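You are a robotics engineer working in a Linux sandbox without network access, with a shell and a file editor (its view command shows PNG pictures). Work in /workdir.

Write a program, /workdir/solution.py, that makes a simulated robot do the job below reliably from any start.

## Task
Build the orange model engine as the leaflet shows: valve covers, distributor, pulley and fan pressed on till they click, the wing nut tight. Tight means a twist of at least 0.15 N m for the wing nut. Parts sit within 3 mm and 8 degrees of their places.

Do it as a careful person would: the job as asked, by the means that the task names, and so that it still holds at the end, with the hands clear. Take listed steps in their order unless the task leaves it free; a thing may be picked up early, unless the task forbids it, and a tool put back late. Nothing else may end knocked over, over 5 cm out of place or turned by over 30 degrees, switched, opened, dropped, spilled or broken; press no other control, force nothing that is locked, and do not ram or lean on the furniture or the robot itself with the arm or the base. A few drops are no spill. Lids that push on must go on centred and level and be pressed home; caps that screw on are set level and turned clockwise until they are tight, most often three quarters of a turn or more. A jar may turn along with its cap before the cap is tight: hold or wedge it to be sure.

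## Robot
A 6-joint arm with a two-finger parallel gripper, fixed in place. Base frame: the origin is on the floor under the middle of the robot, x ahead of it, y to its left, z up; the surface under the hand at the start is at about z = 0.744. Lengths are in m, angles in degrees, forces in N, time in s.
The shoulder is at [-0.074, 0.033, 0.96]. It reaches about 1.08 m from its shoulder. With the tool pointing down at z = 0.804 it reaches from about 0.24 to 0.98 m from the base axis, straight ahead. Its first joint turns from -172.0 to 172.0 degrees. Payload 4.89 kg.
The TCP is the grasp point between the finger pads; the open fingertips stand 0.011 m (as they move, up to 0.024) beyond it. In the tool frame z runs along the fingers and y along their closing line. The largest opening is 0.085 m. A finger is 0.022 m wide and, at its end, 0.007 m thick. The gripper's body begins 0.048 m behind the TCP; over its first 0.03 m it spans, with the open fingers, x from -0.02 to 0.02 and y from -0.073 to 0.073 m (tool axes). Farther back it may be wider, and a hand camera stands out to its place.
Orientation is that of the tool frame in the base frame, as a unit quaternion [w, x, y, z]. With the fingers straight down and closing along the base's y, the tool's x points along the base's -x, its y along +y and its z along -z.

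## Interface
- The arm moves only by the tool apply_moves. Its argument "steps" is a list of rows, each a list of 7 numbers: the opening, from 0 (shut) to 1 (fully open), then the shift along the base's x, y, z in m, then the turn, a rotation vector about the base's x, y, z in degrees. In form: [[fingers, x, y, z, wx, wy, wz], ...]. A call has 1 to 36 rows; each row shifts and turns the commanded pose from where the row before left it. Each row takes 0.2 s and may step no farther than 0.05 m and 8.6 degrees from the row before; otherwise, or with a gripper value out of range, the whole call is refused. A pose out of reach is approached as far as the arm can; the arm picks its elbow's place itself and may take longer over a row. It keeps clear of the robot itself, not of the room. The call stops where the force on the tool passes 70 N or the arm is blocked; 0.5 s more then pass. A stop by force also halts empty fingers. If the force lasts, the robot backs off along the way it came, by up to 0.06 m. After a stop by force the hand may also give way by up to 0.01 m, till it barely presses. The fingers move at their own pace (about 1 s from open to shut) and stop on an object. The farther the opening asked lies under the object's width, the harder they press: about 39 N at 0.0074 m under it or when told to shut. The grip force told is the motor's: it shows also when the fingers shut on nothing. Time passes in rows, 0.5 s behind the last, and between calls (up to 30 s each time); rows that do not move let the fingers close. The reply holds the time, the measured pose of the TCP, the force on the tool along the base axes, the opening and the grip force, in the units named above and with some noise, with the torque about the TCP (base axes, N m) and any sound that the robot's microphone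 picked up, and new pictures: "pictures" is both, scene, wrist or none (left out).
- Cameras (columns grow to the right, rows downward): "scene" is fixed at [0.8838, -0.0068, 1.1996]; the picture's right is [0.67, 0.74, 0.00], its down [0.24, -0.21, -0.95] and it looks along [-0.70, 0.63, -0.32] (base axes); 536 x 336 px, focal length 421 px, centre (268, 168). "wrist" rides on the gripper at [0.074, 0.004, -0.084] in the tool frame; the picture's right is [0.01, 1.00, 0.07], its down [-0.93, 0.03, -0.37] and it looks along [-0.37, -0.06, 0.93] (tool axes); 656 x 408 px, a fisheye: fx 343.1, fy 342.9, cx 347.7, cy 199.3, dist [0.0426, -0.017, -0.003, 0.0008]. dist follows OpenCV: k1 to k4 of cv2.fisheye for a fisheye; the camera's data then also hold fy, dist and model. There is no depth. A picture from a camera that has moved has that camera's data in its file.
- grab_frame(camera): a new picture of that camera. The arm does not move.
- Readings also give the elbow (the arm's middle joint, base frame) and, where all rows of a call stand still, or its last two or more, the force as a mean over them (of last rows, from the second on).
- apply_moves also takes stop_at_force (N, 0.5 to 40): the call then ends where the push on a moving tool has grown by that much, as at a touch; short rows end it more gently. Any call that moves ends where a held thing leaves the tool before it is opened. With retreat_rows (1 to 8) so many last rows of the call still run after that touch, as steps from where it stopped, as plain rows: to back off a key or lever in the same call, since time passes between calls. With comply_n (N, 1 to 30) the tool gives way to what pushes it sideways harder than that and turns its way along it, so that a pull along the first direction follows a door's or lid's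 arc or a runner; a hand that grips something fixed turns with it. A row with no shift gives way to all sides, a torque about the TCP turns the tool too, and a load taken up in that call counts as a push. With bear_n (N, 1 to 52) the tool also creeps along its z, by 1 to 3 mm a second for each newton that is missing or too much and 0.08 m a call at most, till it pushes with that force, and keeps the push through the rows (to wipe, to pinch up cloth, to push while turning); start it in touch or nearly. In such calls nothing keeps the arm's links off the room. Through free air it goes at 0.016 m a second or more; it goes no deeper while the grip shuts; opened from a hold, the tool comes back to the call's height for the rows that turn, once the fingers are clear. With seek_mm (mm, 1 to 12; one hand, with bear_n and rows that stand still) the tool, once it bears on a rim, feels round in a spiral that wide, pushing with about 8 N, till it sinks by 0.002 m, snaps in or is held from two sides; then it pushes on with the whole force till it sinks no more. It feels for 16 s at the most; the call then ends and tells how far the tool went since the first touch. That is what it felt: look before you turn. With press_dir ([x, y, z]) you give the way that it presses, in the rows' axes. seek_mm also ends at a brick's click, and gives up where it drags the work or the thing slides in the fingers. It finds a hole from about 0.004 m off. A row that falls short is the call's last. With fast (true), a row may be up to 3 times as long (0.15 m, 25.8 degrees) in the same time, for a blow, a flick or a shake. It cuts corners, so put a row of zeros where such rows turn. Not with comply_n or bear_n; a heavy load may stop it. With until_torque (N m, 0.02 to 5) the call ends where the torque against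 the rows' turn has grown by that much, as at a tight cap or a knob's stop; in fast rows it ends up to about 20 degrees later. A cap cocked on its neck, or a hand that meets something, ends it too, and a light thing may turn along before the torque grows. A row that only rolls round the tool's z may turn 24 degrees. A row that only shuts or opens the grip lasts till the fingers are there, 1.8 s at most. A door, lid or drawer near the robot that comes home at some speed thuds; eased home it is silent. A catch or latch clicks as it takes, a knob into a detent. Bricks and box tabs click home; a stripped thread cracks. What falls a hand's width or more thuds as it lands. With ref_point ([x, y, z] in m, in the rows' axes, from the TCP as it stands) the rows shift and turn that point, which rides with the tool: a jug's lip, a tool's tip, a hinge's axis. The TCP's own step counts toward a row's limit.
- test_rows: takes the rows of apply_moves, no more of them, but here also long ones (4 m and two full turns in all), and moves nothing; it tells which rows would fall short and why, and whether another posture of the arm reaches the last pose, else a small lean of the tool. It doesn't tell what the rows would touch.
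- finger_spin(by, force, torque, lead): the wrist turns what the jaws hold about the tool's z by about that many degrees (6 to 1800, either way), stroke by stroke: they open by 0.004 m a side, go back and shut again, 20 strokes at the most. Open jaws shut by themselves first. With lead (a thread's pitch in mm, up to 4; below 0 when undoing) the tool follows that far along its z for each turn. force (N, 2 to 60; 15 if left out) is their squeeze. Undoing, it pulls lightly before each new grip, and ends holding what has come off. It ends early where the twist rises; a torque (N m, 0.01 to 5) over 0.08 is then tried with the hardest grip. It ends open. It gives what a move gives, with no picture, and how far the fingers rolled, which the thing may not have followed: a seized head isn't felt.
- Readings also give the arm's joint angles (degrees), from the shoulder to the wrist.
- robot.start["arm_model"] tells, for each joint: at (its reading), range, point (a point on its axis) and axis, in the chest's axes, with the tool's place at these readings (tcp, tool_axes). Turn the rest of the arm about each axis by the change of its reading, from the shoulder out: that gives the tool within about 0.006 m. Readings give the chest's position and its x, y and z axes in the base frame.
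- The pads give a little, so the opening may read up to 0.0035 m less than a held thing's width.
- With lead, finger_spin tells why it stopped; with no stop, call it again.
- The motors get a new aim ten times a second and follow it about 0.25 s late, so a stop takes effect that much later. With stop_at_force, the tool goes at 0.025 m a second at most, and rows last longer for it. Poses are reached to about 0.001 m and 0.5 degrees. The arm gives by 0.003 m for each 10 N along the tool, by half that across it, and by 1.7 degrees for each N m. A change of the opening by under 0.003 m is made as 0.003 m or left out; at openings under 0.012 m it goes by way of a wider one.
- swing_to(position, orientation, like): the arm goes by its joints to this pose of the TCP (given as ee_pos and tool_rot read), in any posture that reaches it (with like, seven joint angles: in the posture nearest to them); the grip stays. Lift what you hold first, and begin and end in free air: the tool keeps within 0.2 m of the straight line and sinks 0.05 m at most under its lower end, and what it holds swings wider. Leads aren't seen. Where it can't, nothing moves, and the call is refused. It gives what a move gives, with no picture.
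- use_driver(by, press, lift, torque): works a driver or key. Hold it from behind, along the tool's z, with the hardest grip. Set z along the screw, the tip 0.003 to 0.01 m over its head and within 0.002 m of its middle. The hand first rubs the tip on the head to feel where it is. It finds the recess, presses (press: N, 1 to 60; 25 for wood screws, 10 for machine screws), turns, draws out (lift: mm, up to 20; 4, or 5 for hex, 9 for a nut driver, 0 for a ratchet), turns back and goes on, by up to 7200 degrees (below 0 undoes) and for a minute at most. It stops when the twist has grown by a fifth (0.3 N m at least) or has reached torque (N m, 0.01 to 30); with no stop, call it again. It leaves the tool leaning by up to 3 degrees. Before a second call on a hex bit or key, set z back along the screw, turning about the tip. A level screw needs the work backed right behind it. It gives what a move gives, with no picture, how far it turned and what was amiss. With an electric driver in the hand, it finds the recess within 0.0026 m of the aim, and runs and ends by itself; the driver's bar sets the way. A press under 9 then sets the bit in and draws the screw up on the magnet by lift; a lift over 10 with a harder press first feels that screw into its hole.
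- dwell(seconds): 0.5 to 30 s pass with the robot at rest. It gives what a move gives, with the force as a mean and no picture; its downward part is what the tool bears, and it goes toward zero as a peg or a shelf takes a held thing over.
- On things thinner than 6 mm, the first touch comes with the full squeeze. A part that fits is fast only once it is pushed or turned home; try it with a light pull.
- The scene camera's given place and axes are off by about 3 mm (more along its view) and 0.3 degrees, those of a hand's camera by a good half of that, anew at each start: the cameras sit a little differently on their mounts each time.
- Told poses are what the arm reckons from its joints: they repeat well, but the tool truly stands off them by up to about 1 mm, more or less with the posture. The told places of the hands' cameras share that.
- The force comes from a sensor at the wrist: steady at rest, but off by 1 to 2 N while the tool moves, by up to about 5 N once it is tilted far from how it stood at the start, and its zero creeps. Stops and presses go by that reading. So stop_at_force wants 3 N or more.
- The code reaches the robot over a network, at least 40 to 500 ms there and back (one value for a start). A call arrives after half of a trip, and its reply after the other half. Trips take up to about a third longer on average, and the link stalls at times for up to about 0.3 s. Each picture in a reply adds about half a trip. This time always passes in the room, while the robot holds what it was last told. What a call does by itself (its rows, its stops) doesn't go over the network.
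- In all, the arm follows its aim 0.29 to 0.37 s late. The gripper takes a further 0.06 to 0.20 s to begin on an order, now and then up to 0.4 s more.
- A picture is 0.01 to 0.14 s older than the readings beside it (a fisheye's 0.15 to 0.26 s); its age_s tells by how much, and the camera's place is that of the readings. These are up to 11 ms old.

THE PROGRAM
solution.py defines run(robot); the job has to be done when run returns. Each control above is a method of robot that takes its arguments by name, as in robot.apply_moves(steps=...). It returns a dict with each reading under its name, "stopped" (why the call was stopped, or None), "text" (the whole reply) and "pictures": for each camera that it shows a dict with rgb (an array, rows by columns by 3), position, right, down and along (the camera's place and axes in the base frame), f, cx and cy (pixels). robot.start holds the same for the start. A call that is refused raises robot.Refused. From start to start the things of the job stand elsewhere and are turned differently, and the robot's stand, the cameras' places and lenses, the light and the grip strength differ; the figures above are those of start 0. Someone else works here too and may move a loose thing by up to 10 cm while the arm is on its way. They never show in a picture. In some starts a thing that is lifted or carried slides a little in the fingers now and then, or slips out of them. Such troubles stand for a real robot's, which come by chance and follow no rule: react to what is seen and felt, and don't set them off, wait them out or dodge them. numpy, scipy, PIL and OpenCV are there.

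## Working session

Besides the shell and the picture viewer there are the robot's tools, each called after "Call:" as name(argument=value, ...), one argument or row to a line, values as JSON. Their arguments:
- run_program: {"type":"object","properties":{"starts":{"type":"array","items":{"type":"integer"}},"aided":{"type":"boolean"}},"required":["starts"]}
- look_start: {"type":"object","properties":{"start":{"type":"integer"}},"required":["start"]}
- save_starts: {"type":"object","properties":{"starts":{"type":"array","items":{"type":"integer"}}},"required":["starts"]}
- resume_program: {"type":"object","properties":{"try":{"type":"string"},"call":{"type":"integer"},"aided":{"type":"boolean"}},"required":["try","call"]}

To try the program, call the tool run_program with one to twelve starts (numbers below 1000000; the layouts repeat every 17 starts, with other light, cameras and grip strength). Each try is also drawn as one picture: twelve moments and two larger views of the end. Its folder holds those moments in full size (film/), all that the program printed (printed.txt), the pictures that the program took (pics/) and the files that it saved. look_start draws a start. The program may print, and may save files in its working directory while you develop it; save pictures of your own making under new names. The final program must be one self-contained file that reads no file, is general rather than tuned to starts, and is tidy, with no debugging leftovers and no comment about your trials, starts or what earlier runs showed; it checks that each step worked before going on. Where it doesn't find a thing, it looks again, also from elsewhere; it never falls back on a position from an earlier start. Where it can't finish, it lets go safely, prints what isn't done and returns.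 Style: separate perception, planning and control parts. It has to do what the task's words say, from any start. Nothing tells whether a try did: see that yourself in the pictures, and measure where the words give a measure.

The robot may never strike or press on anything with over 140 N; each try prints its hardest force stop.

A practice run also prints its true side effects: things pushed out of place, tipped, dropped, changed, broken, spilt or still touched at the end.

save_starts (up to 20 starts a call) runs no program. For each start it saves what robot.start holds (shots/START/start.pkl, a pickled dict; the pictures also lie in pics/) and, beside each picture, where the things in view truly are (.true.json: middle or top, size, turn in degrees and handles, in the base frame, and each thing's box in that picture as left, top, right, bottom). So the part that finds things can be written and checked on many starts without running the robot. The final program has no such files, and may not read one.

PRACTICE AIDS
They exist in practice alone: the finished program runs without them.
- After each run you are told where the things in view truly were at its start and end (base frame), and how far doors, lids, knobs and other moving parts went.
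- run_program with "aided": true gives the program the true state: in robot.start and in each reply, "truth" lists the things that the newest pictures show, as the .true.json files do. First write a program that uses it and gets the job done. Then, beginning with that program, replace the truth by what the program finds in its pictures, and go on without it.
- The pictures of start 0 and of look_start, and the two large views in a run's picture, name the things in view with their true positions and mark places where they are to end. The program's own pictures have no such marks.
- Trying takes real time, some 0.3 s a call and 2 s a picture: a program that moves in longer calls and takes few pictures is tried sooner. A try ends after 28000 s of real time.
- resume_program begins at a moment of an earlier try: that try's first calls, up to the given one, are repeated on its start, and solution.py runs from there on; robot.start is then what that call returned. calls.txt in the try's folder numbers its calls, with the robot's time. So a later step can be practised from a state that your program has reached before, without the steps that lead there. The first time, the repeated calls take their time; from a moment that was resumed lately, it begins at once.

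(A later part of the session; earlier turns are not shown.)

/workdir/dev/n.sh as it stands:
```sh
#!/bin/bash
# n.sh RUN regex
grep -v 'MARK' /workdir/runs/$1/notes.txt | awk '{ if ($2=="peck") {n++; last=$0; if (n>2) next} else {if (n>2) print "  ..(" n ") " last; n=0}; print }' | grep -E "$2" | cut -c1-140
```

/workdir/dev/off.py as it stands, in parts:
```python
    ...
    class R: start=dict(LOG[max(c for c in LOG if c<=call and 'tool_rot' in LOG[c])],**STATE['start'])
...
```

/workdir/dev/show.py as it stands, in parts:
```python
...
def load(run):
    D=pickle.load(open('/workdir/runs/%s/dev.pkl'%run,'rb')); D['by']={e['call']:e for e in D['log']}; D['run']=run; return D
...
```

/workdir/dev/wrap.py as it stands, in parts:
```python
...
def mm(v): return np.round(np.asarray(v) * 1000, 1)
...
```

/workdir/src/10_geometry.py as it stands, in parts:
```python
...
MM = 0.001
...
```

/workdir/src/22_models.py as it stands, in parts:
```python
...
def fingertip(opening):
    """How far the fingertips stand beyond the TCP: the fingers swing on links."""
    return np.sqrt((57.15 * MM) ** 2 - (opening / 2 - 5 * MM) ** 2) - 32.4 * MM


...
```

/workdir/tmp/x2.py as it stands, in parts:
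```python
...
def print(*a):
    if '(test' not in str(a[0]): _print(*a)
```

```bash
cd /workdir && awk 'NR>=468{printf "%d:%.1f ",$1,$2-t} {t=$2}' runs/029_start106/calls.txt; echo; dev/n.sh 030_start106 'screw|twist' | tail -16; cat dev/calls.py; for r in runs/02[78]* runs/030_start112; do echo $r; grep twist $r/notes.txt | awk '{printf "%s(%s) ",$3,$5}'; echo; done
```

```text
468:2.0 469:4.3 470:1.4 471:1.4 472:1.5 473:1.4 474:1.4 475:1.5 476:2.5 477:1.5 478:1.4 479:1.4 480:1.5 481:1.4 482:2.7 483:6.0 484:1.8 485:2.9 486:1.4 487:1.4 488:1.5 489:1.4 490:1.4 491:1.5 492:1.4 493:1.5 494:1.4 495:1.4 496:1.4 497:1.5 498:1.8 499:1.0 500:2.1 501:4.2 502:1.7 503:6.0 504:2.0 505:6.1 506:1.6 507:6.0 508:1.9 509:2.4 510:1.4 511:1.5 512:1.4 513:1.4 514:1.5 515:1.4 516:1.4 517:1.5 518:1.4 519:1.4 520:1.5 521:1.4 522:1.8 523:1.1 524:2.1 525:1.0 526:1.4 527:1.5 528:1.4 529:1.4 530:1.5 531:1.4 532:1.6 533:1.9 534:1.2 535:2.2 536:4.0 
450 screw 3.5 [ 0.   0.1 -0.7] 0.05 13.9 None
454 screw 2.6 [-0.4  0.  -0.7] 0.01 13.9 None
458 screw 1.9 [-0.1  0.4 -2.9] 0.0 13.9 None
462 screw 1.3 [ 2.2 -2.3 -0.9] 0.04 13.9 None
466 screw 1.5 [-0.2  0.3 -0.7] 0.03 13.9 None
470 screw 0.9 [ 0.2 -0.1 -3.1] 0.01 13.9 None
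474 screw 0.1 [-0.1  0.  -3.4] 0.03 13.9 None
478 screw -0.1 [-1.1 -2.3 -2.6] 0.01 13.9 None
483 twist 0.07 0.01 13.2 None
484 twist 0.14 0.01 13.2 None
485 twist 0.19 0.01 13.2 None
486 twist 0.18 0.01 13.2 None
487 twist 0.26 0.01 13.2 None
488 twist 0.26 0.01 13.2 None
489 twist 0.26 0.01 13.2 None
490 twist 0.33 0.01 13.2 None
import pickle,sys,numpy as np
D=pickle.load(open('/workdir/runs/%s/dev.pkl'%sys.argv[1],'rb')); a,b=map(int,sys.argv[2:4])
std=set(D['log'][0])|{'mean force',"joints allow a turn about the tool's z of",'truth'}
for e in D['log']:
    if a<=e['call']<=b: print(e['call'],e['t'],len(e['kw'].get('steps',[])),{k:v for k,v in e['kw'].items() if k not in('steps','press_dir')},e['ee_pos'],e['wrist_force'],e['wrist_torque'],e['opening'],e['grasp_force'],{k:str(v)[:45] for k,v in e.items() if k not in std})
runs/027_start35
0.06(12.8) 0.09(12.8) 0.09(12.8) 0.11(12.8) 0.1(12.8) 0.13(12.8) 0.13(12.8) 0.12(12.8) 0.15(12.8) 0.15(12.8) 0.18(12.8) 0.12(12.8) 0.03(12.8) 0.02(12.8) 0.01(12.8) 0.03(12.8) 0.03(12.8) 0.04(12.8) 0.03(12.8) 0.04(12.8) 0.05(12.8) 0.04(12.8) 0.02(12.8) 0.04(12.8) 0.15(12.4) 0.17(12.4) 0.26(12.4) 0.27(12.4) 0.25(12.4) 0.35(12.4) 
runs/027_start36
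0.09(13.9) 0.09(13.9) 0.05(13.9) 0.02(13.9) -0.06(13.9) -0.06(13.5) -0.03(13.2) 0.09(13.2) 0.12(13.2) 0.13(13.2) 0.24(13.2) 0.29(13.2) 0.29(13.2) 0.35(13.2) 
runs/027_start39
0.1(12.5) 0.15(12.5) 0.15(12.5) 0.21(12.5) 0.2(12.5) 0.17(12.5) 0.23(12.5) 0.2(12.8) 0.35(12.8) 
runs/027_start42
0.01(3.2) 0.01(3.2) 0.02(3.2) 0.03(3.2) 0.02(3.2) 0.03(3.2) 0.02(3.2) 0.03(3.2) 0.03(3.2) 0.02(3.2) 0.03(3.2) 0.03(3.2) 0.11(11.9) 0.1(11.9) 0.16(11.9) 0.17(11.9) 0.22(11.9) 0.28(11.9) 0.27(11.9) 0.32(12.2) 
runs/027_start47

runs/027_start55
0.07(13.9) 0.03(13.9) 0.06(13.9) 0.07(13.9) 0.1(13.9) 0.18(13.9) 0.14(13.9) 0.11(13.9) 0.04(13.9) 0.06(13.7) -0.03(13.7) 0.01(13.2) 0.18(13.2) 0.19(13.2) 0.2(13.2) 0.27(13.2) 0.29(13.2) 0.34(13.2) 
runs/028_start44
0.01(12.0) 0.03(12.0) 0.04(12.0) 0.06(12.0) 0.06(12.0) 0.04(12.0) 0.06(12.0) 0.03(12.0) 0.05(12.0) 0.06(12.0) 0.06(12.0) 0.08(12.0) 0.03(12.0) 0.07(12.0) 0.07(12.0) 0.13(12.0) 0.15(12.0) 0.18(12.0) 0.22(12.0) 0.23(12.0) 0.26(12.0) 0.31(12.0) 0.34(12.4) 
runs/028_start45
0.06(3.0) 0.06(3.0) 0.08(3.0) 0.06(3.0) 0.04(3.0) 0.09(3.0) 0.09(3.0) 0.07(3.0) 0.11(3.0) 0.09(3.0) 0.11(3.0) 0.07(3.0) 0.02(13.7) -0.01(13.7) -0.02(13.3) 0.08(13.3) 0.1(13.3) 0.19(13.3) 0.17(13.3) 0.26(13.3) 0.28(13.3) 0.31(13.3) 0.37(13.3) 
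runs/028_start47
0.06(11.8) 0.06(11.8) 0.03(11.8) 0.05(11.8) 0.03(11.8) 0.03(11.8) 0.04(11.8) 0.05(11.8) 0.04(11.8) 0.04(11.8) 0.02(11.8) 0.05(11.8) 0.19(11.0) 0.22(11.8) 0.27(11.8) 0.23(11.8) 0.28(11.8) 0.35(11.8) 
runs/028_start50
0.06(12.1) 0.02(12.1) 0.09(12.1) 0.09(12.1) 0.15(12.1) 0.17(12.1) 0.2(12.4) 0.22(12.4) 0.27(12.4) 0.3(12.4) 0.38(12.4) 
runs/030_start112
0.09(11.6) 0.11(11.6) 0.12(11.6) 0.18(11.6) 0.2(12.0) 0.29(12.0) 0.29(12.0) 0.29(12.0) 0.31(12.0) 
```

```bash
cd /workdir && cat > tmp/probe.py <<'EOF'
import numpy as np
def show(o): print(o['t'],o['ee_pos'],o['joint angles'][-1],o.get('mean force',o['wrist_force']),o['wrist_torque'],o['opening'],o['grasp_force'],o.get('stopped'),o.get('heard'))
def run(robot):
    show(robot.start)
    show(robot.apply_moves(steps=[[0]*7]*2,pictures='both'))
    for k in range(3):
        o=robot.apply_moves(steps=[[0,0,0,0,0,0,-4]]+[[0]*7]*2,pictures='wrist'); show(o)
EOF
cp tmp/probe.py solution.py; dev/n.sh 030_start106 'screw|load nut|peck|grip' | tail -19 | head -12;  dev/n.sh 028_start45 'screw|load nut|peck|grip' | tail -18
```

```text
415 grip False [-0.3  0.2 -0.3] 14.8 13.9 46.6 [-0.36  0.31 -0.4 ]
417 load nut [0.76, 0.76, 0.74] [-0.1  0.3 -0.1] [-0.1 -0.1  0.1] err[ 0.4 -0.1 -0.2]
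420 load nut [0.66, 0.67, 0.63] [-0.  -0.   0.1] [-0.1  0.1 -0.2] err[-0.1  0.5 -0.5]
424 peck [ 0.3 -0.   5.6] [-0.27  0.17  0.3 ] True None
425 load nut [0.76, 0.78, 0.76] [ 0.2 -0.1  0. ] [-0.1  0.1 -0.1] err[0.3 0.6 0.3]
426 screw 5.5 [-0.4  0.3 -0.2] 0.04 13.9 None
430 screw 5.3 [-0.4  0.2 -0.8] 0.02 13.9 None
434 screw 4.9 [-0.2  0.2 -0.7] 0.02 13.9 None
438 screw 5.0 [ 4.  -0.5 -0.5] 0.03 13.9 None
442 screw 3.8 [-0.9 -2.7 -0.6] 0.04 13.9 None
446 screw 3.9 [ 0.3  0.6 -0.8] 0.04 13.9 None
450 screw 3.5 [ 0.   0.1 -0.7] 0.05 13.9 None
367 grip False [-0.6 -0.5  0. ] 14.7 14.1 50.8 [0.32 0.72 0.46]
369 load nut [0.8, 0.83, 0.87] [-0.2 -0.2  0.4] [-0.   0.1 -0. ] err[-0.2  0.1 -0.8]
372 load nut [0.64, 0.64, 0.65] [-0.1 -0.   0.2] [-0.1  0.1 -0. ] err[-0.3  0.1 -0.8]
376 peck [-0.2  0.   6.1] [-0.32  1.13  0.8 ] True None
377 load nut [0.79, 0.79, 0.79] [ 0.2 -0.1  0.1] [-0.1  0.1 -0. ] err[-0.7  0.7 -0.5]
378 screw 6.0 [-0.1  1.   0.4] 0.06 14.1 None
382 screw 5.8 [0.7 1.  1.1] 0.04 14.1 None
386 screw 5.1 [ 4.2 -0.3  0.2] 0.05 14.1 None
390 screw 5.8 [ 3.7 -2.6  3.5] 0.05 14.1 None
394 screw 3.8 [ 6.6 -3.4  0.2] 0.05 14.1 None
398 screw 5.4 [ 6.2 -2.9  2.1] 0.05 14.1 None
402 screw 2.3 [ 6.5 -2.9 -3.9] 0.05 14.1 None
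406 screw 8.1 [ 4.1 -7.5 16.4] 0.07 3.0 None
410 screw -1.9 [ 7.5 -4.9 -3.4] 0.03 14.1 None
426 screw 8.2 [-6.01 -8.7   1.41] 0.07 3.0 None
430 screw 1.4 [ 0.9 -4.  -0.2] 0.08 14.1 None
434 screw 2.4 [ 0.4 -4.1  4.5] 0.05 14.1 None
438 screw 0.3 [ 2.9 -4.2  0. ] 0.06 14.1 None
```

Call:
resume_program(
  try="029_start106",
  call=475,
  aided=true,
)

```text
start 106: the program ran to its end; ended at 1239 s after 4 calls; force stops 0; side effects: v8 cleaner is still touched; v8 nut is still touched; picture: runs/031_start106/film.png
truly, at the start (base frame, m): intake manifold middle [0.908, -0.196, 0.759], turned -48.0 degrees; carburetor middle [0.732, -0.231, 0.759], turned 35.0 degrees; round air cleaner middle [0.642, 0.061, 0.757], turned -5.0 degrees; distributor middle [0.685, -0.155, 0.758], turned -97.0 degrees; finned valve cover middle [0.748, 0.054, 0.756], turned -94.0 degrees; finned valve cover middle [0.826, 0.164, 0.756], turned 178.0 degrees; crank pulley middle [0.898, -0.077, 0.755], turned 23.0 degrees; cooling fan middle [0.802, -0.348, 0.762], turned 20.0 degrees; wing nut middle [0.63, -0.069, 0.756], turned -139.0 degrees
truly, at the end (base frame, m): intake manifold middle [0.817, -0.087, 0.871], turned -76.0 degrees; carburetor middle [0.817, -0.087, 0.888], turned 102.0 degrees; round air cleaner middle [0.818, -0.087, 0.909], turned -19.0 degrees; distributor middle [0.764, -0.1, 0.878], turned -149.0 degrees; finned valve cover middle [0.797, -0.042, 0.862], turned -76.0 degrees; finned valve cover middle [0.82, -0.136, 0.862], turned -76.0 degrees; crank pulley middle [0.742, -0.105, 0.808], turned 104.0 degrees; cooling fan middle [0.726, -0.109, 0.842], turned 104.0 degrees; wing nut middle [0.817, -0.087, 0.927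], turned -24.0 degrees; model engine leaflet middle [1.036, -0.034, 0.879], turned -76.0 degrees; boxed car middle [0.733, 0.309, 0.761], turned 56.0 degrees
truly, parts that move: flat teal box right side turns from 90 (shut) to 0 (open) degrees: 0 at the start, 0 to 0 on the way, 0 at the end; flat teal box right front ear turns from 90 (shut) to 0 (open) degrees: -0 at the start, -0 to -0 on the way, -0 at the end; flat teal box right back ear turns from 90 (shut) to 0 (open) degrees: 0 at the start, 0 to 0 on the way, 0 at the end; flat teal box right lid wing turns from 90 (shut) to 0 (open) degrees: 0 at the start, 0 to 0 on the way, 0 at the end; flat teal box back wall turns from 90 (shut) to 0 (open) degrees: -0 at the start, -0 to -0 on the way, -0 at the end; flat teal box front wall turns from 90 (shut) to 0 (open) degrees: -0 at the start, -0 to -0 on the way, -0 at the end; flat teal box wall top turns from 90 (shut) to 0 (open) degrees: -0 at the start, -0 to -0 on the way, -0 at the end; flat teal box inner wall turns from 90 (shut) to 0 (open) degrees: 0 at the start, 0 to 0 on the way, 0 at the end
1233.2 [0.8199, -0.0877, 0.943] 15.3 [-1.55, -2.54, -0.99] [-0.07, 0.05, 0.06] 0.0132 46.6 None None
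1234.4 [0.8199, -0.0877, 0.943] 15.3 [-1.57, -2.43, -0.96] [-0.07, 0.03, 0.05] 0.0132 46.7 None None
1236.0 [0.8198, -0.0879, 0.943] 19.3 [-1.93, -2.79, -0.69] [-0.02, 0.03, 0.07] 0.0132 46.7 None None
1237.5 [0.8197, -0.088, 0.943] 23.3 [-1.87, -2.46, -0.99] [-0.07, 0.1, 0.05] 0.0132 46.4 None None
1239.0 [0.8196, -0.0882, 0.943] 27.4 [-2.86, -4.64, -0.78] [-0.13, 0.03, 0.06] 0.0132 46.7 None None
```

```bash
cd /workdir && cat > tmp/o7.py <<'EOF'
exec(open('/workdir/dev/off.py').read())
D=pickle.load(open('/workdir/runs/%s/dev.pkl'%sys.argv[1],'rb')); a,b=map(int,sys.argv[2:4]); L={e['call']:e for e in D['log']}
p0=np.array(L[a]['ee_pos']); cmd=np.zeros(3)
for c in range(a+1,b):
    e=L[c]; s=np.array(e['kw']['steps']); cmd+=s[:,1:4].sum(0); w,x,y,z=e['tool_rot']; R=Rotation.from_quat([x,y,z,w]).as_matrix()
    print(c,len(s),'cmd',mm(cmd),'meas',mm(e['ee_pos']-p0),'tilt',np.round(np.degrees(R[:2,2]),1),'j6',round(e['joint angles'][-1]),'F',np.round(e['wrist_force']),mm(e['opening']),(e['stopped'] or '')[:20])
print(L[b-1]['text'][:600])
EOF
python tmp/o7.py 028_start45 377 412
```

```text
378 1 cmd [ 0.  0. -0.] meas [0. 0. 0.] tilt [-0.5 -0.4] j6 70 F [-0.  1.  0.] 14.1 
379 2 cmd [ 0.  0. -0.] meas [0. 0. 0.] tilt [-0.5 -0.4] j6 70 F [-0.  1.  0.] 42.6 
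380 26 cmd [ 1.4 -1.3  0.1] meas [ 1.5 -1.4  0.3] tilt [0.  0.4] j6 -110 F [-0.  0. -0.] 42.9 
381 2 cmd [ 1.4 -1.3  0.1] meas [ 1.6 -1.3  0.4] tilt [0.  0.5] j6 -110 F [0. 1. 0.] 14.1 
382 26 cmd [-0.1  0.  -0.6] meas [ 0.6 -0.4 -0.2] tilt [-0.4 -0.2] j6 70 F [1. 1. 1.] 14.1 
383 2 cmd [-0.1  0.  -0.6] meas [ 0.6 -0.4 -0.2] tilt [-0.4 -0.2] j6 70 F [-0.  0.  1.] 42.6 
384 26 cmd [ 0.7 -0.9 -0.8] meas [ 0.8 -1.  -0.5] tilt [0.4 0.6] j6 -110 F [-0.  1.  1.] 42.9 
385 2 cmd [ 0.7 -0.9 -0.8] meas [ 0.9 -1.  -0.5] tilt [0.4 0.6] j6 -110 F [-0.  0.  1.] 14.1 
386 26 cmd [-0.1  0.1 -1. ] meas [ 1.2 -0.7 -0.9] tilt [-0.5 -0.3] j6 70 F [ 4. -0.  0.] 14.1 
387 2 cmd [-0.1  0.1 -1. ] meas [ 1.2 -0.7 -0.9] tilt [-0.5 -0.3] j6 70 F [-1.  0.  0.] 42.6 
388 26 cmd [ 0.1 -0.5 -0.9] meas [ 0.8 -0.4  0.2] tilt [0.6 0.5] j6 -110 F [-1.  0.  0.] 42.9 
389 2 cmd [ 0.1 -0.5 -0.9] meas [ 0.6 -0.8  0.1] tilt [0.5 0.4] j6 -110 F [-2. -1. -0.] 14.1 
390 26 cmd [-0.4  0.3 -2.1] meas [ 1.4 -0.8 -0.2] tilt [-0.4 -0.5] j6 70 F [ 4. -3.  4.] 14.1 
391 2 cmd [-0.4  0.3 -2.1] meas [ 1.4 -0.8 -0.2] tilt [-0.3 -0.5] j6 70 F [-0.  0.  1.] 42.6 
392 26 cmd [-0.5 -0.2 -3.1] meas [ 0.1  0.1 -1.8] tilt [0.7 0.2] j6 -110 F [-1.  0. -0.] 42.9 
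393 2 cmd [-0.5 -0.2 -3.1] meas [-0.1 -0.1 -1.8] tilt [0.7 0.2] j6 -110 F [-1. -0. -1.] 14.1 
394 26 cmd [-0.2 -0.1 -2.9] meas [ 2.2 -1.5 -2.2] tilt [-0.3 -0.5] j6 70 F [ 7. -3.  0.] 14.1 
395 2 cmd [-0.2 -0.1 -2.9] meas [ 2.3 -1.5 -2.2] tilt [-0.3 -0.5] j6 70 F [-0.  0.  0.] 42.6 
396 26 cmd [-1.2  0.1 -2.3] meas [-0.8  0.2 -0.4] tilt [0.7 0.2] j6 -110 F [-0.  0. -0.] 42.9 
397 2 cmd [-1.2  0.1 -2.3] meas [-0.6  0.3 -0.3] tilt [0.7 0.3] j6 -110 F [0. 1. 0.] 14.1 
398 26 cmd [-0.4 -0.2 -4. ] meas [ 2.3 -1.9 -0.6] tilt [-0.  -0.5] j6 69 F [ 6. -3.  2.] 14.1 
399 2 cmd [-0.4 -0.2 -4. ] meas [ 2.3 -1.9 -0.6] tilt [-0.  -0.5] j6 69 F [0. 1. 0.] 42.6 
400 26 cmd [-1.4  0.4 -5.5] meas [-0.8  0.8 -3.5] tilt [0.7 0.2] j6 -110 F [-0.  0.  0.] 42.9 
401 2 cmd [-1.4  0.4 -5.5] meas [-0.9  0.6 -3.5] tilt [0.8 0.1] j6 -110 F [-1. -1.  0.] 14.1 
402 26 cmd [-0.3 -0.2 -4.4] meas [ 2.8 -1.9 -3.7] tilt [-0.3 -0.8] j6 70 F [ 6. -3. -4.] 14.1 
403 2 cmd [-0.3 -0.2 -4.4] meas [ 2.8 -1.9 -3.7] tilt [-0.3 -0.8] j6 70 F [-1.  0.  0.] 41.4 
404 26 cmd [-1.8  0.3 -3.2] meas [-1.3  0.8 -0.6] tilt [0.6 0.3] j6 -110 F [ 0. -0.  0.] 41.4 
405 2 cmd [-1.8  0.3 -3.2] meas [-1.   0.2  2.7] tilt [0.8 0.1] j6 -110 F [-2. -1.  6.] 3.0 
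406 26 cmd [-0.6  0.2 -8.8] meas [ 2.9 -2.1  2. ] tilt [ 0.2 -0.8] j6 70 F [ 4. -8. 16.] 3.0 
407 2 cmd [-0.6  0.2 -8.8] meas [ 2.9 -2.1  2. ] tilt [ 0.2 -0.8] j6 70 F [0. 1. 0.] 42.2 
408 26 cmd [ -2.2   0.9 -13.6] meas [-1.5  1.2 -9.9] tilt [0.7 0.2] j6 -110 F [-2.  1.  3.] 42.2 
409 2 cmd [ -2.2   0.9 -13.6] meas [-1.8  1.  -8. ] tilt [0.9 0.1] j6 -110 F [-2. -2.  9.] 14.1 
410 26 cmd [-0.2 -0.  -9. ] meas [ 3.4 -2.4 -7.9] tilt [-0.5 -0.7] j6 70 F [ 8. -5. -3.] 14.1 
411 2 cmd [-0.2 -0.  -9. ] meas [ 3.4 -2.4 -7.9] tilt [-0.2 -0.6] j6 70 F [-1.  1.  0.] 41.4 
t: 1052.6
ee_pos: [0.5199, 0.43, 0.9318]
tool_rot: [0.0, 0.333, 0.943, -0.006]
wrist_force: [-0.7, 1.0, 0.0]
mean force: [-0.38, 0.81, -0.04]
wrist_torque: [-0.15, -0.1, 0.01]
opening: 0.0414
grasp_force: 0.2
joint angles: [30.9, 23.2, 0.0, 93.4, 116.0, 90.4, 69.8]
elbow: [0.2, 0.092, 1.3512]
joints allow a turn about the tool's z of: [100.0, -240.0]
chest position: [-0.0001, 0.0, 0.96]
chest axes: [[1.0, 0.0, 0.0], [0.0, 1.0, 0.0], [0.0, 0.0, 1.0]]
```

```bash
cd /workdir && cat > solution.py <<'EOF'
def show(o): print(o['t'],o['ee_pos'],o['joint angles'][-1],o.get('mean force',o['wrist_force']),o['wrist_torque'],o['opening'],o['grasp_force'],o.get('stopped'),o.get('heard'))
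def run(robot):
    show(robot.start)
    show(robot.apply_moves(steps=[[0]*7]*2,pictures='both'))
EOF
```

```text
(no output)
```

Call:
resume_program(
  try="029_start106",
  call=476,
  aided=true,
)

```text
start 106: the program ran to its end; ended at 1237 s after 1 calls; force stops 1, the hardest at 293 N; side effects: v8 nut is still touched; picture: runs/032_start106/film.png
truly, at the start (base frame, m): intake manifold middle [0.908, -0.196, 0.759], turned -48.0 degrees; carburetor middle [0.732, -0.231, 0.759], turned 35.0 degrees; round air cleaner middle [0.642, 0.061, 0.757], turned -5.0 degrees; distributor middle [0.685, -0.155, 0.758], turned -97.0 degrees; finned valve cover middle [0.748, 0.054, 0.756], turned -94.0 degrees; finned valve cover middle [0.826, 0.164, 0.756], turned 178.0 degrees; crank pulley middle [0.898, -0.077, 0.755], turned 23.0 degrees; cooling fan middle [0.802, -0.348, 0.762], turned 20.0 degrees; wing nut middle [0.63, -0.069, 0.756], turned -139.0 degrees
truly, at the end (base frame, m): intake manifold middle [0.817, -0.087, 0.871], turned -76.0 degrees; carburetor middle [0.817, -0.087, 0.888], turned 105.0 degrees; round air cleaner middle [0.817, -0.087, 0.909], turned -5.0 degrees; distributor middle [0.764, -0.1, 0.878], turned -149.0 degrees; finned valve cover middle [0.797, -0.042, 0.862], turned -76.0 degrees; finned valve cover middle [0.82, -0.136, 0.862], turned -76.0 degrees; crank pulley middle [0.742, -0.105, 0.808], turned 104.0 degrees; cooling fan middle [0.726, -0.109, 0.842], turned 104.0 degrees; wing nut middle [0.817, -0.087, 0.927], turned -61.0 degrees; model engine leaflet middle [1.036, -0.034, 0.879], turned -76.0 degrees
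1235.7 [0.818, -0.0867, 0.9588] 19.0 [-10.21, -0.82, 24.76] [-0.03, 0.1, 0.03] 0.0 36.7 stopped in row 3: the force on the tool passed its limit at 293 N (the readings are from after the stop); the commanded pose is now the measured one None
1237.0 [0.8179, -0.0867, 0.959] 19.0 [1.24, -0.7, 10.17] [-0.01, -0.01, 0.03] 0.0 36.8 None None
```

```bash
cd /workdir && cat > dev/nut.py <<'EOF'
exec(open('/workdir/dev/off.py').read())
import os
for r in sorted(glob.glob('/workdir/runs/'+sys.argv[1])):
    if not os.path.exists(r+'/dev.pkl'): continue
    D=pickle.load(open(r+'/dev.pkl','rb')); L={e['call']:e for e in D['log']}
    sc=[n['call'] for n in D['notes'] if n['text'].split()[1] in('screw','twist')]
    if not sc: continue
    def nut(cs):
        for c in cs:
            for t in (L[c].get('truth') or []) if L[c].get('pictures') else []:
                if t['name']=='wing nut': return np.array(t['centre']),c
    try: (a,ca),(b,cb)=nut(range(sc[0],min(L)-1,-1)),nut(range(sc[-1],max(L)+1))
    except TypeError: continue
    s=D['marks'][0]['engine'][3]; turned=sum(L[c]['joint angles'][-1]-L[c-1]['joint angles'][-1] for c in range(sc[0],sc[-1]+1) if L[c]['opening']<0.02 and L[c-1]['opening']<0.02)
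    tip=lambda c,n:mm(L[c]['ee_pos'][2]-fingertip(0.0135)-(n[2]-7.4*MM*s))
    F=np.array([L[c]['wrist_force'] for c in range(sc[0],sc[-1]+1)])
    print(r[14:],'sc %.2f dz %.1f turns %.1f pitch/sc %.2f'%(s,1000*(a-b)[2],turned/360,1000*(a-b)[2]/turned*360/s),'tip',tip(ca,a),tip(sc[-1],b),'off',mm(np.array(L[sc[-1]]['ee_pos'])-b)[:2],'Fxy %.0f Fz %.0f %.0f'%(np.hypot(*F[:,:2].T).max(),F[:,2].min(),F[:,2].max()),'twists',sum('twist' in n['text'] for n in D['notes']),'minopen',mm(min(L[c]['opening'] for c in sc)))
EOF
python dev/nut.py '0[123]*'
```

```text
014_start15 sc 1.01 dz 20.0 turns 0.3 pitch/sc 64.04 tip 2.0 3.0 off [ 1.3 -0.4] Fxy 8 Fz 0 0 twists 0 minopen 13.2
014_start3 sc 0.95 dz 20.0 turns 0.3 pitch/sc 70.43 tip -0.2 0.7 off [0.2 1. ] Fxy 4 Fz -0 0 twists 0 minopen 12.4
014_start6 sc 1.05 dz 22.0 turns 0.3 pitch/sc 65.84 tip 1.4 2.6 off [1.3 0.9] Fxy 7 Fz -1 -1 twists 0 minopen 13.7
014_start9 sc 1.03 dz 21.0 turns 0.3 pitch/sc 68.90 tip 1.2 2.0 off [0.6 0.2] Fxy 8 Fz -1 -0 twists 0 minopen 13.7
018_start0 sc 1.05 dz 6.0 turns 7.1 pitch/sc 0.80 tip 2.7 2.3 off [ 1.5 -0.3] Fxy 5 Fz -2 1 twists 6 minopen 12.7
019_start12 sc 1.08 dz -170.0 turns 5.0 pitch/sc -31.31 tip 149.5 3.0 off [1.1 0.4] Fxy 7 Fz -3 2 twists 10 minopen 13.1
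019_start7 sc 1.05 dz 5.0 turns 6.0 pitch/sc 0.79 tip 1.2 1.7 off [-1.9  0.5] Fxy 17 Fz -1 2 twists 21 minopen 12.8
025_start10 sc 0.96 dz 5.0 turns 6.7 pitch/sc 0.78 tip 0.8 1.1 off [0.1 0.6] Fxy 5 Fz -1 0 twists 15 minopen 11.5
026_start14 sc 0.93 dz 4.0 turns 5.3 pitch/sc 0.82 tip 2.3 2.5 off [-0.3  3.2] Fxy 14 Fz -1 2 twists 16 minopen 11.6
026_start15 sc 1.01 dz 5.0 turns 5.8 pitch/sc 0.85 tip 2.5 3.1 off [ 0.7 -0.5] Fxy 9 Fz -1 1 twists 17 minopen 12.4
026_start3 sc 0.95 dz 5.0 turns 7.0 pitch/sc 0.76 tip 1.4 2.2 off [1.6 0.6] Fxy 12 Fz -1 3 twists 8 minopen 11.5
026_start6 sc 1.05 dz 5.0 turns 5.5 pitch/sc 0.86 tip 1.6 1.7 off [ 0.8 -0.2] Fxy 7 Fz -2 0 twists 15 minopen 12.7
026_start9 sc 1.03 dz 5.0 turns 6.4 pitch/sc 0.76 tip 3.5 3.5 off [-0.7  0.6] Fxy 8 Fz -1 1 twists 14 minopen 12.3
027_start35 sc 0.99 dz 5.0 turns 6.8 pitch/sc 0.75 tip 2.0 1.7 off [-3.4 -3.7] Fxy 16 Fz -2 11 twists 30 minopen 3.2
027_start36 sc 1.08 dz 6.0 turns 6.8 pitch/sc 0.82 tip 1.1 2.0 off [-0.8 -0.2] Fxy 4 Fz -3 2 twists 14 minopen 13.2
027_start39 sc 1.03 dz 4.0 turns 5.6 pitch/sc 0.69 tip 2.4 1.4 off [-0.3  0.4] Fxy 3 Fz -0 3 twists 9 minopen 12.5
027_start42 sc 0.95 dz 5.0 turns 6.9 pitch/sc 0.76 tip 2.8 2.6 off [1.5 1.8] Fxy 11 Fz -4 3 twists 20 minopen 3.2
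027_start55 sc 1.07 dz 6.0 turns 6.9 pitch/sc 0.81 tip 1.3 2.3 off [ 0.3 -1.2] Fxy 3 Fz -3 0 twists 18 minopen 13.2
028_start44 sc 0.96 dz 5.0 turns 6.6 pitch/sc 0.79 tip 1.0 1.6 off [ 2.2 -1.8] Fxy 15 Fz -4 1 twists 23 minopen 12.0
028_start45 sc 1.06 dz 6.0 turns 6.4 pitch/sc 0.88 tip 1.9 4.0 off [0.7 0.9] Fxy 11 Fz -4 16 twists 23 minopen 3.0
028_start47 sc 0.92 dz 4.0 turns 5.6 pitch/sc 0.77 tip 2.1 1.9 off [ 0.1 -0.2] Fxy 19 Fz -1 3 twists 18 minopen 11.0
028_start50 sc 0.97 dz 4.0 turns 5.1 pitch/sc 0.81 tip 0.6 1.5 off [-2.1  0.8] Fxy 9 Fz -2 1 twists 11 minopen 12.1
030_start106 sc 1.07 dz 6.0 turns 6.9 pitch/sc 0.81 tip 1.5 1.7 off [0.1 0.5] Fxy 4 Fz -3 -0 twists 8 minopen 13.2
030_start112 sc 0.96 dz 5.0 turns 6.6 pitch/sc 0.79 tip 1.1 1.1 off [0.3 0.4] Fxy 4 Fz -3 1 twists 9 minopen 11.6
```

```bash
cd /workdir && python - <<'EOF'
import pickle,glob,re,collections
C=collections.Counter()
for f in glob.glob('runs/0[123]*/dev.pkl'):
    try: D=pickle.load(open(f,'rb'))
    except Exception: continue
    for e in D['log']:
        if e.get('stopped'): C[re.sub(r'[\d.]+','#',e['stopped'])]+=1
for k,v in C.most_common(): print(v,k[:200])
EOF
grep MARK runs/028_start45/notes.txt | tail -2; grep MARK runs/027_start35/notes.txt | tail -2;  grep MARK runs/030_start106/notes.txt | tail -2
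```

```text
906 stopped in row #: the force on the tool changed by as much as was asked; the commanded pose now lies on the row's line, as far along as the tool got
41 stopped in row #: the held thing left the tool; the commanded pose is now the measured one
35 stopped in row #: the torque grew by the amount asked; the commanded pose is now the measured one
2 stopped in row #: it sank and bears again, or is held from two sides; the commanded pose is now the measured one
351 MARK 1
373 MARK 3
459 MARK 1
482 MARK 3
399 MARK 1
421 MARK 3
```

```bash
cd /workdir && grep -h peck runs/02[678]*/notes.txt runs/030*/notes.txt | python -c "
import sys,re,numpy as np
F=np.array([[float(x) for x in re.findall(r'\[([^\]]*)\]',l)[1].split()] for l in sys.stdin]); h=np.hypot(F[:,0],F[:,1]); print(len(h),np.percentile(h,[50,90,97,100]),np.percentile(F[:,2],[50,90,97,100]))"
grep -E 'peck|load|engine' runs/027_start35/notes.txt | awk '$2=="peck"{n++} {a[NR]=$0} END{for(i=1;i<=NR;i++) print a[i]}' | grep -B3 -A1 -E 'peck' | cut -c1-110 | awk '{k[NR]=$0; p[NR]=($2=="peck")} END{for(i=1;i<=NR;i++){s=0; for(j=i-3;j<=i+4;j++) s+=p[j]; if(s>=4) print k[i]}}' | head -50
```

```text
231 [1.29541499 3.88742846 5.06907995 9.20061954] [0.76  3.25  4.002 5.46 ]
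203 peck [0.  0.3 5.9] [-0.04  0.79 -1.27] True None
205 peck [-0.1 -0.4  6. ] [-0.11  0.91 -1.61] True None
206 load cover [0.57, 0.57, 0.64] [-0.1  0.   0.3] [-0.   0.   0.1] err[-0.9 -2.8  0.3]
208 peck [ 0.3 -0.2  5.8] [ 0.2   0.54 -0.69] True None
210 peck [-0.4  0.1  5.8] [-0.67  1.31 -1.27] True None
212 peck [ 0.1 -0.2  5.6] [-0.15  0.68 -1.71] True None
214 peck [0.2 0.2 5.4] [ 0.24  0.46 -0.73] True None
216 peck [-0.2 -0.7  5. ] [ 0.   -0.26 -1.04] True None
218 peck [-0.3  0.4  5.5] [ 0.05  0.4  -0.83] True None
220 peck [0.2 0.3 5.7] [ 0.5   0.85 -0.18] True None
221 load cover [0.56, 0.57, 0.6] [0.1 0.  0. ] [ 0.   0.3 -0.1] err[-0.3 -2.5  0.2]
223 peck [ 0.2 -0.3  5.6] [-0.38  0.31 -0.33] True None
225 peck [-0.2  0.1  5.5] [ 0.2   0.65 -0.95] True None
227 peck [-0.6 -0.7  5.8] [-0.81  1.   -1.02] True None
229 peck [0.2 0.5 5.5] [-0.07  0.88 -1.78] True None
231 peck [ 0.2 -0.2  5.4] [-0.61  0.33 -0.93] True None
233 peck [-0.   0.3  5.7] [-0.15  1.37 -0.79] True None
235 peck [0.3 0.1 5.4] [ 0.06  0.34 -0.7 ] True None
236 load cover [0.5, 0.51, 0.6] [-0.  -0.2 -0.1] [ 0.2  0.3 -0.2] err[-1.1 -3.5 -0. ]
238 peck [-0.2 -0.1  5.4] [ 0.43  0.93 -0.75] True None
240 peck [ 0.3 -0.3  5.7] [-0.53  0.89 -0.99] True None
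242 peck [-0.5  0.3  5.5] [-0.04  0.62 -0.89] True None
244 peck [ 0.3 -0.4  1. ] [-0.08  1.01 -0.71] True None
245 load cover [0.56, 0.57, 0.6] [ 0.1  0.1 -0.2] [-0.   0.3  0.2] err[-0.7 -2.6 -0.3]
```

```bash
cd /workdir && ls src dev && wc -l src/*.py && cat src/60_arm.py
```

```text
dev:
base.py
build.py
calls.py
e1.py
e2.py
ed.py
final.py
lib.py
lint.py
metro.py
mont.py
n.sh
nut.py
off.py
pics.py
show.py
slide.py
slips.py
tl.py
wrap.py

src:
00_doc.py
10_geometry.py
20_shape.py
22_models.py
24_kinds.py
30_view.py
32_fit.py
33_plan.py
34_engine.py
36_parts.py
50_kin.py
52_space.py
54_grips.py
60_arm.py
62_bench.py
70_job.py
     6 src/00_doc.py
    61 src/10_geometry.py
   190 src/20_shape.py
    80 src/22_models.py
   149 src/24_kinds.py
   123 src/30_view.py
    92 src/32_fit.py
    95 src/33_plan.py
    70 src/34_engine.py
   130 src/36_parts.py
    81 src/50_kin.py
   117 src/52_space.py
   318 src/54_grips.py
   139 src/60_arm.py
   174 src/62_bench.py
   309 src/70_job.py
  2134 total


# ======================================================================================
# Control: the arm, and the steps of the job
# ======================================================================================

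class Setback(Exception):
    """A step did not work."""


class Blocked(Setback):
    """The hand met something where nothing was known to be."""


class NoWay(Setback):
    """The hand cannot get to where it was to go."""


class Failure(Exception):
    """The job cannot be finished."""


class Arm:
    """The robot's controls in terms of poses, with its newest readings."""

    GIVE = np.array([0.15, 0.15, 0.3]) * MM   # for each newton along the tool's axes

    def __init__(self, robot):
        self.robot = robot
        self.kinematics = Kinematics(robot.start)
        self.clicks = 0
        self.take(robot.start)
        self.grip = self.opening
        self.correction = np.eye(4)
        self.mounts = []

    def take(self, reply):
        w, x, y, z = reply['tool_rot']
        self.tool = pose(Rotation.from_quat([x, y, z, w]).as_matrix(), reply['ee_pos'])
        self.opening = reply['opening']
        self.force = np.array(reply.get('mean force', reply['wrist_force']), float)
        self.torque = np.array(reply['wrist_torque'], float)
        self.gripping = reply['grasp_force'] > 8 and self.opening > 2 * MM
        self.clicks += any(sound in str(reply.get('heard')) for sound in ('snap', 'click'))
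        self.reply = reply
        return reply

    @property
    def mount(self):
        """The camera's pose in the tool's frame."""
        rotation = Rotation.from_matrix([T[:3, :3] for T in self.mounts]).mean().as_matrix()
        return pose(rotation, np.mean([T[:3, 3] for T in self.mounts], 0)) @ self.correction

    def row(self, move=(0, 0, 0), rotvec=(0, 0, 0)):
        return [float(v) for v in (np.clip(self.grip / WIDEST, 0, 1), *move, *rotvec)]

    def rows(self, poses, step=0.035, swing=7.5):
        rows = []
        for a, b in zip([self.tool] + poses, poses):
            move, rotvec = b[:3, 3] - a[:3, 3], rotvec_between(a, b)
            count = int(max(np.linalg.norm(move) / step, np.linalg.norm(rotvec) / swing)) + 1
            rows += [self.row(move / count, rotvec / count)] * count
        return rows

    def send(self, rows, **options):
        """Runs the rows, and tells why they were stopped, if they were."""
        for first in range(0, len(rows), 36):
            stopped = self.take(self.robot.apply_moves(steps=rows[first:first + 36], **options))['stopped']
            if stopped and 'left the tool' in stopped:
                raise Setback('it slipped out of the fingers')
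            if stopped or 'out of reach' in self.reply['text']:
                return stopped or 'the arm fell short'
        return None

    def first_open(self, ways):
        """The first of the ways that the robot says it can follow, or None."""
        for legs in ways:
            poses = [T for leg in legs for T in leg]
            poses = poses[::-(len(poses) // 36 + 1)][::-1]
            steps = [self.row(b[:3, 3] - a[:3, 3], rotvec_between(a, b)) for a, b in zip([self.tool] + poses, poses)]
            if 'would fall short' not in self.robot.test_rows(steps=steps):
                return legs
        return None

    def follow(self, legs, step=0.035):
        """Moves through free air, and pauses at the end of each leg so as not to cut the corner."""
        stopped = self.send(self.rows([T for leg in legs for T in leg + leg[-1:]], step))
        if stopped:
            raise Blocked(stopped)

    def creep(self, goal, force=6, step=5 * MM):
        """Moves slowly, and tells whether a touch ended the move."""
        return self.send(self.rows([goal], step, 3), stop_at_force=force) is not None

        self.grip = opening
        self.send([self.row()] * 2)

    def rest(self):
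        """The force on the tool at rest."""
        self.send([self.row()] * 3)
        return self.force

    def push(self, direction, idle, force, depth):
        """Pushes step by step, giving way sideways, till something clicks or the force or the depth is reached."""
        clicks, start = self.clicks, self.tool[:3, 3]
        for _ in range(20):
            pushed = (idle - self.force) @ direction
            if self.clicks > clicks or pushed > force or (self.tool[:3, 3] - start) @ direction > depth:
                break
            aside = self.GIVE.min() * (self.force - idle + pushed * direction)
            self.send([self.row(2 * MM * direction + aside)] + [self.row()] * 3)
        note('push', mm((self.tool[:3, 3] - start) @ direction), round(pushed), self.clicks > clicks, self.force - idle + pushed * direction)  #DEV

    def ease(self, idle):
        """Gives way till nothing presses on the tool."""
        for _ in range(5):
            if np.linalg.norm(self.force - idle) < 3:
                break
            axes = self.tool[:3, :3]
            self.send([self.row(axes @ (self.GIVE * ((self.force - idle) @ axes)))] + [self.row()] * 3)

    def withdraw(self):
        """Opens the hand and raises it clear of the work."""
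        self.set_grip(max(self.opening, min(self.opening + 0.012, WIDEST)))
        self.send(self.rows(self.kinematics.ascent(self.tool, 0.08)), stop_at_force=10)

    def look(self):
        """A picture from the hand's camera, taken at rest."""
        self.send([self.row()] * 2, pictures='wrist')
        return self.view(self.reply)

    def view(self, reply):
        view = View(reply['pictures']['wrist'], opening=self.opening)
        self.mounts.append(inverse(self.tool) @ view.T)
        view.T = view.T @ self.correction
        view.tool = self.tool = view.T @ inverse(self.mount)
        view.blockers = fingers(view.tool, self.opening)
        return view
```

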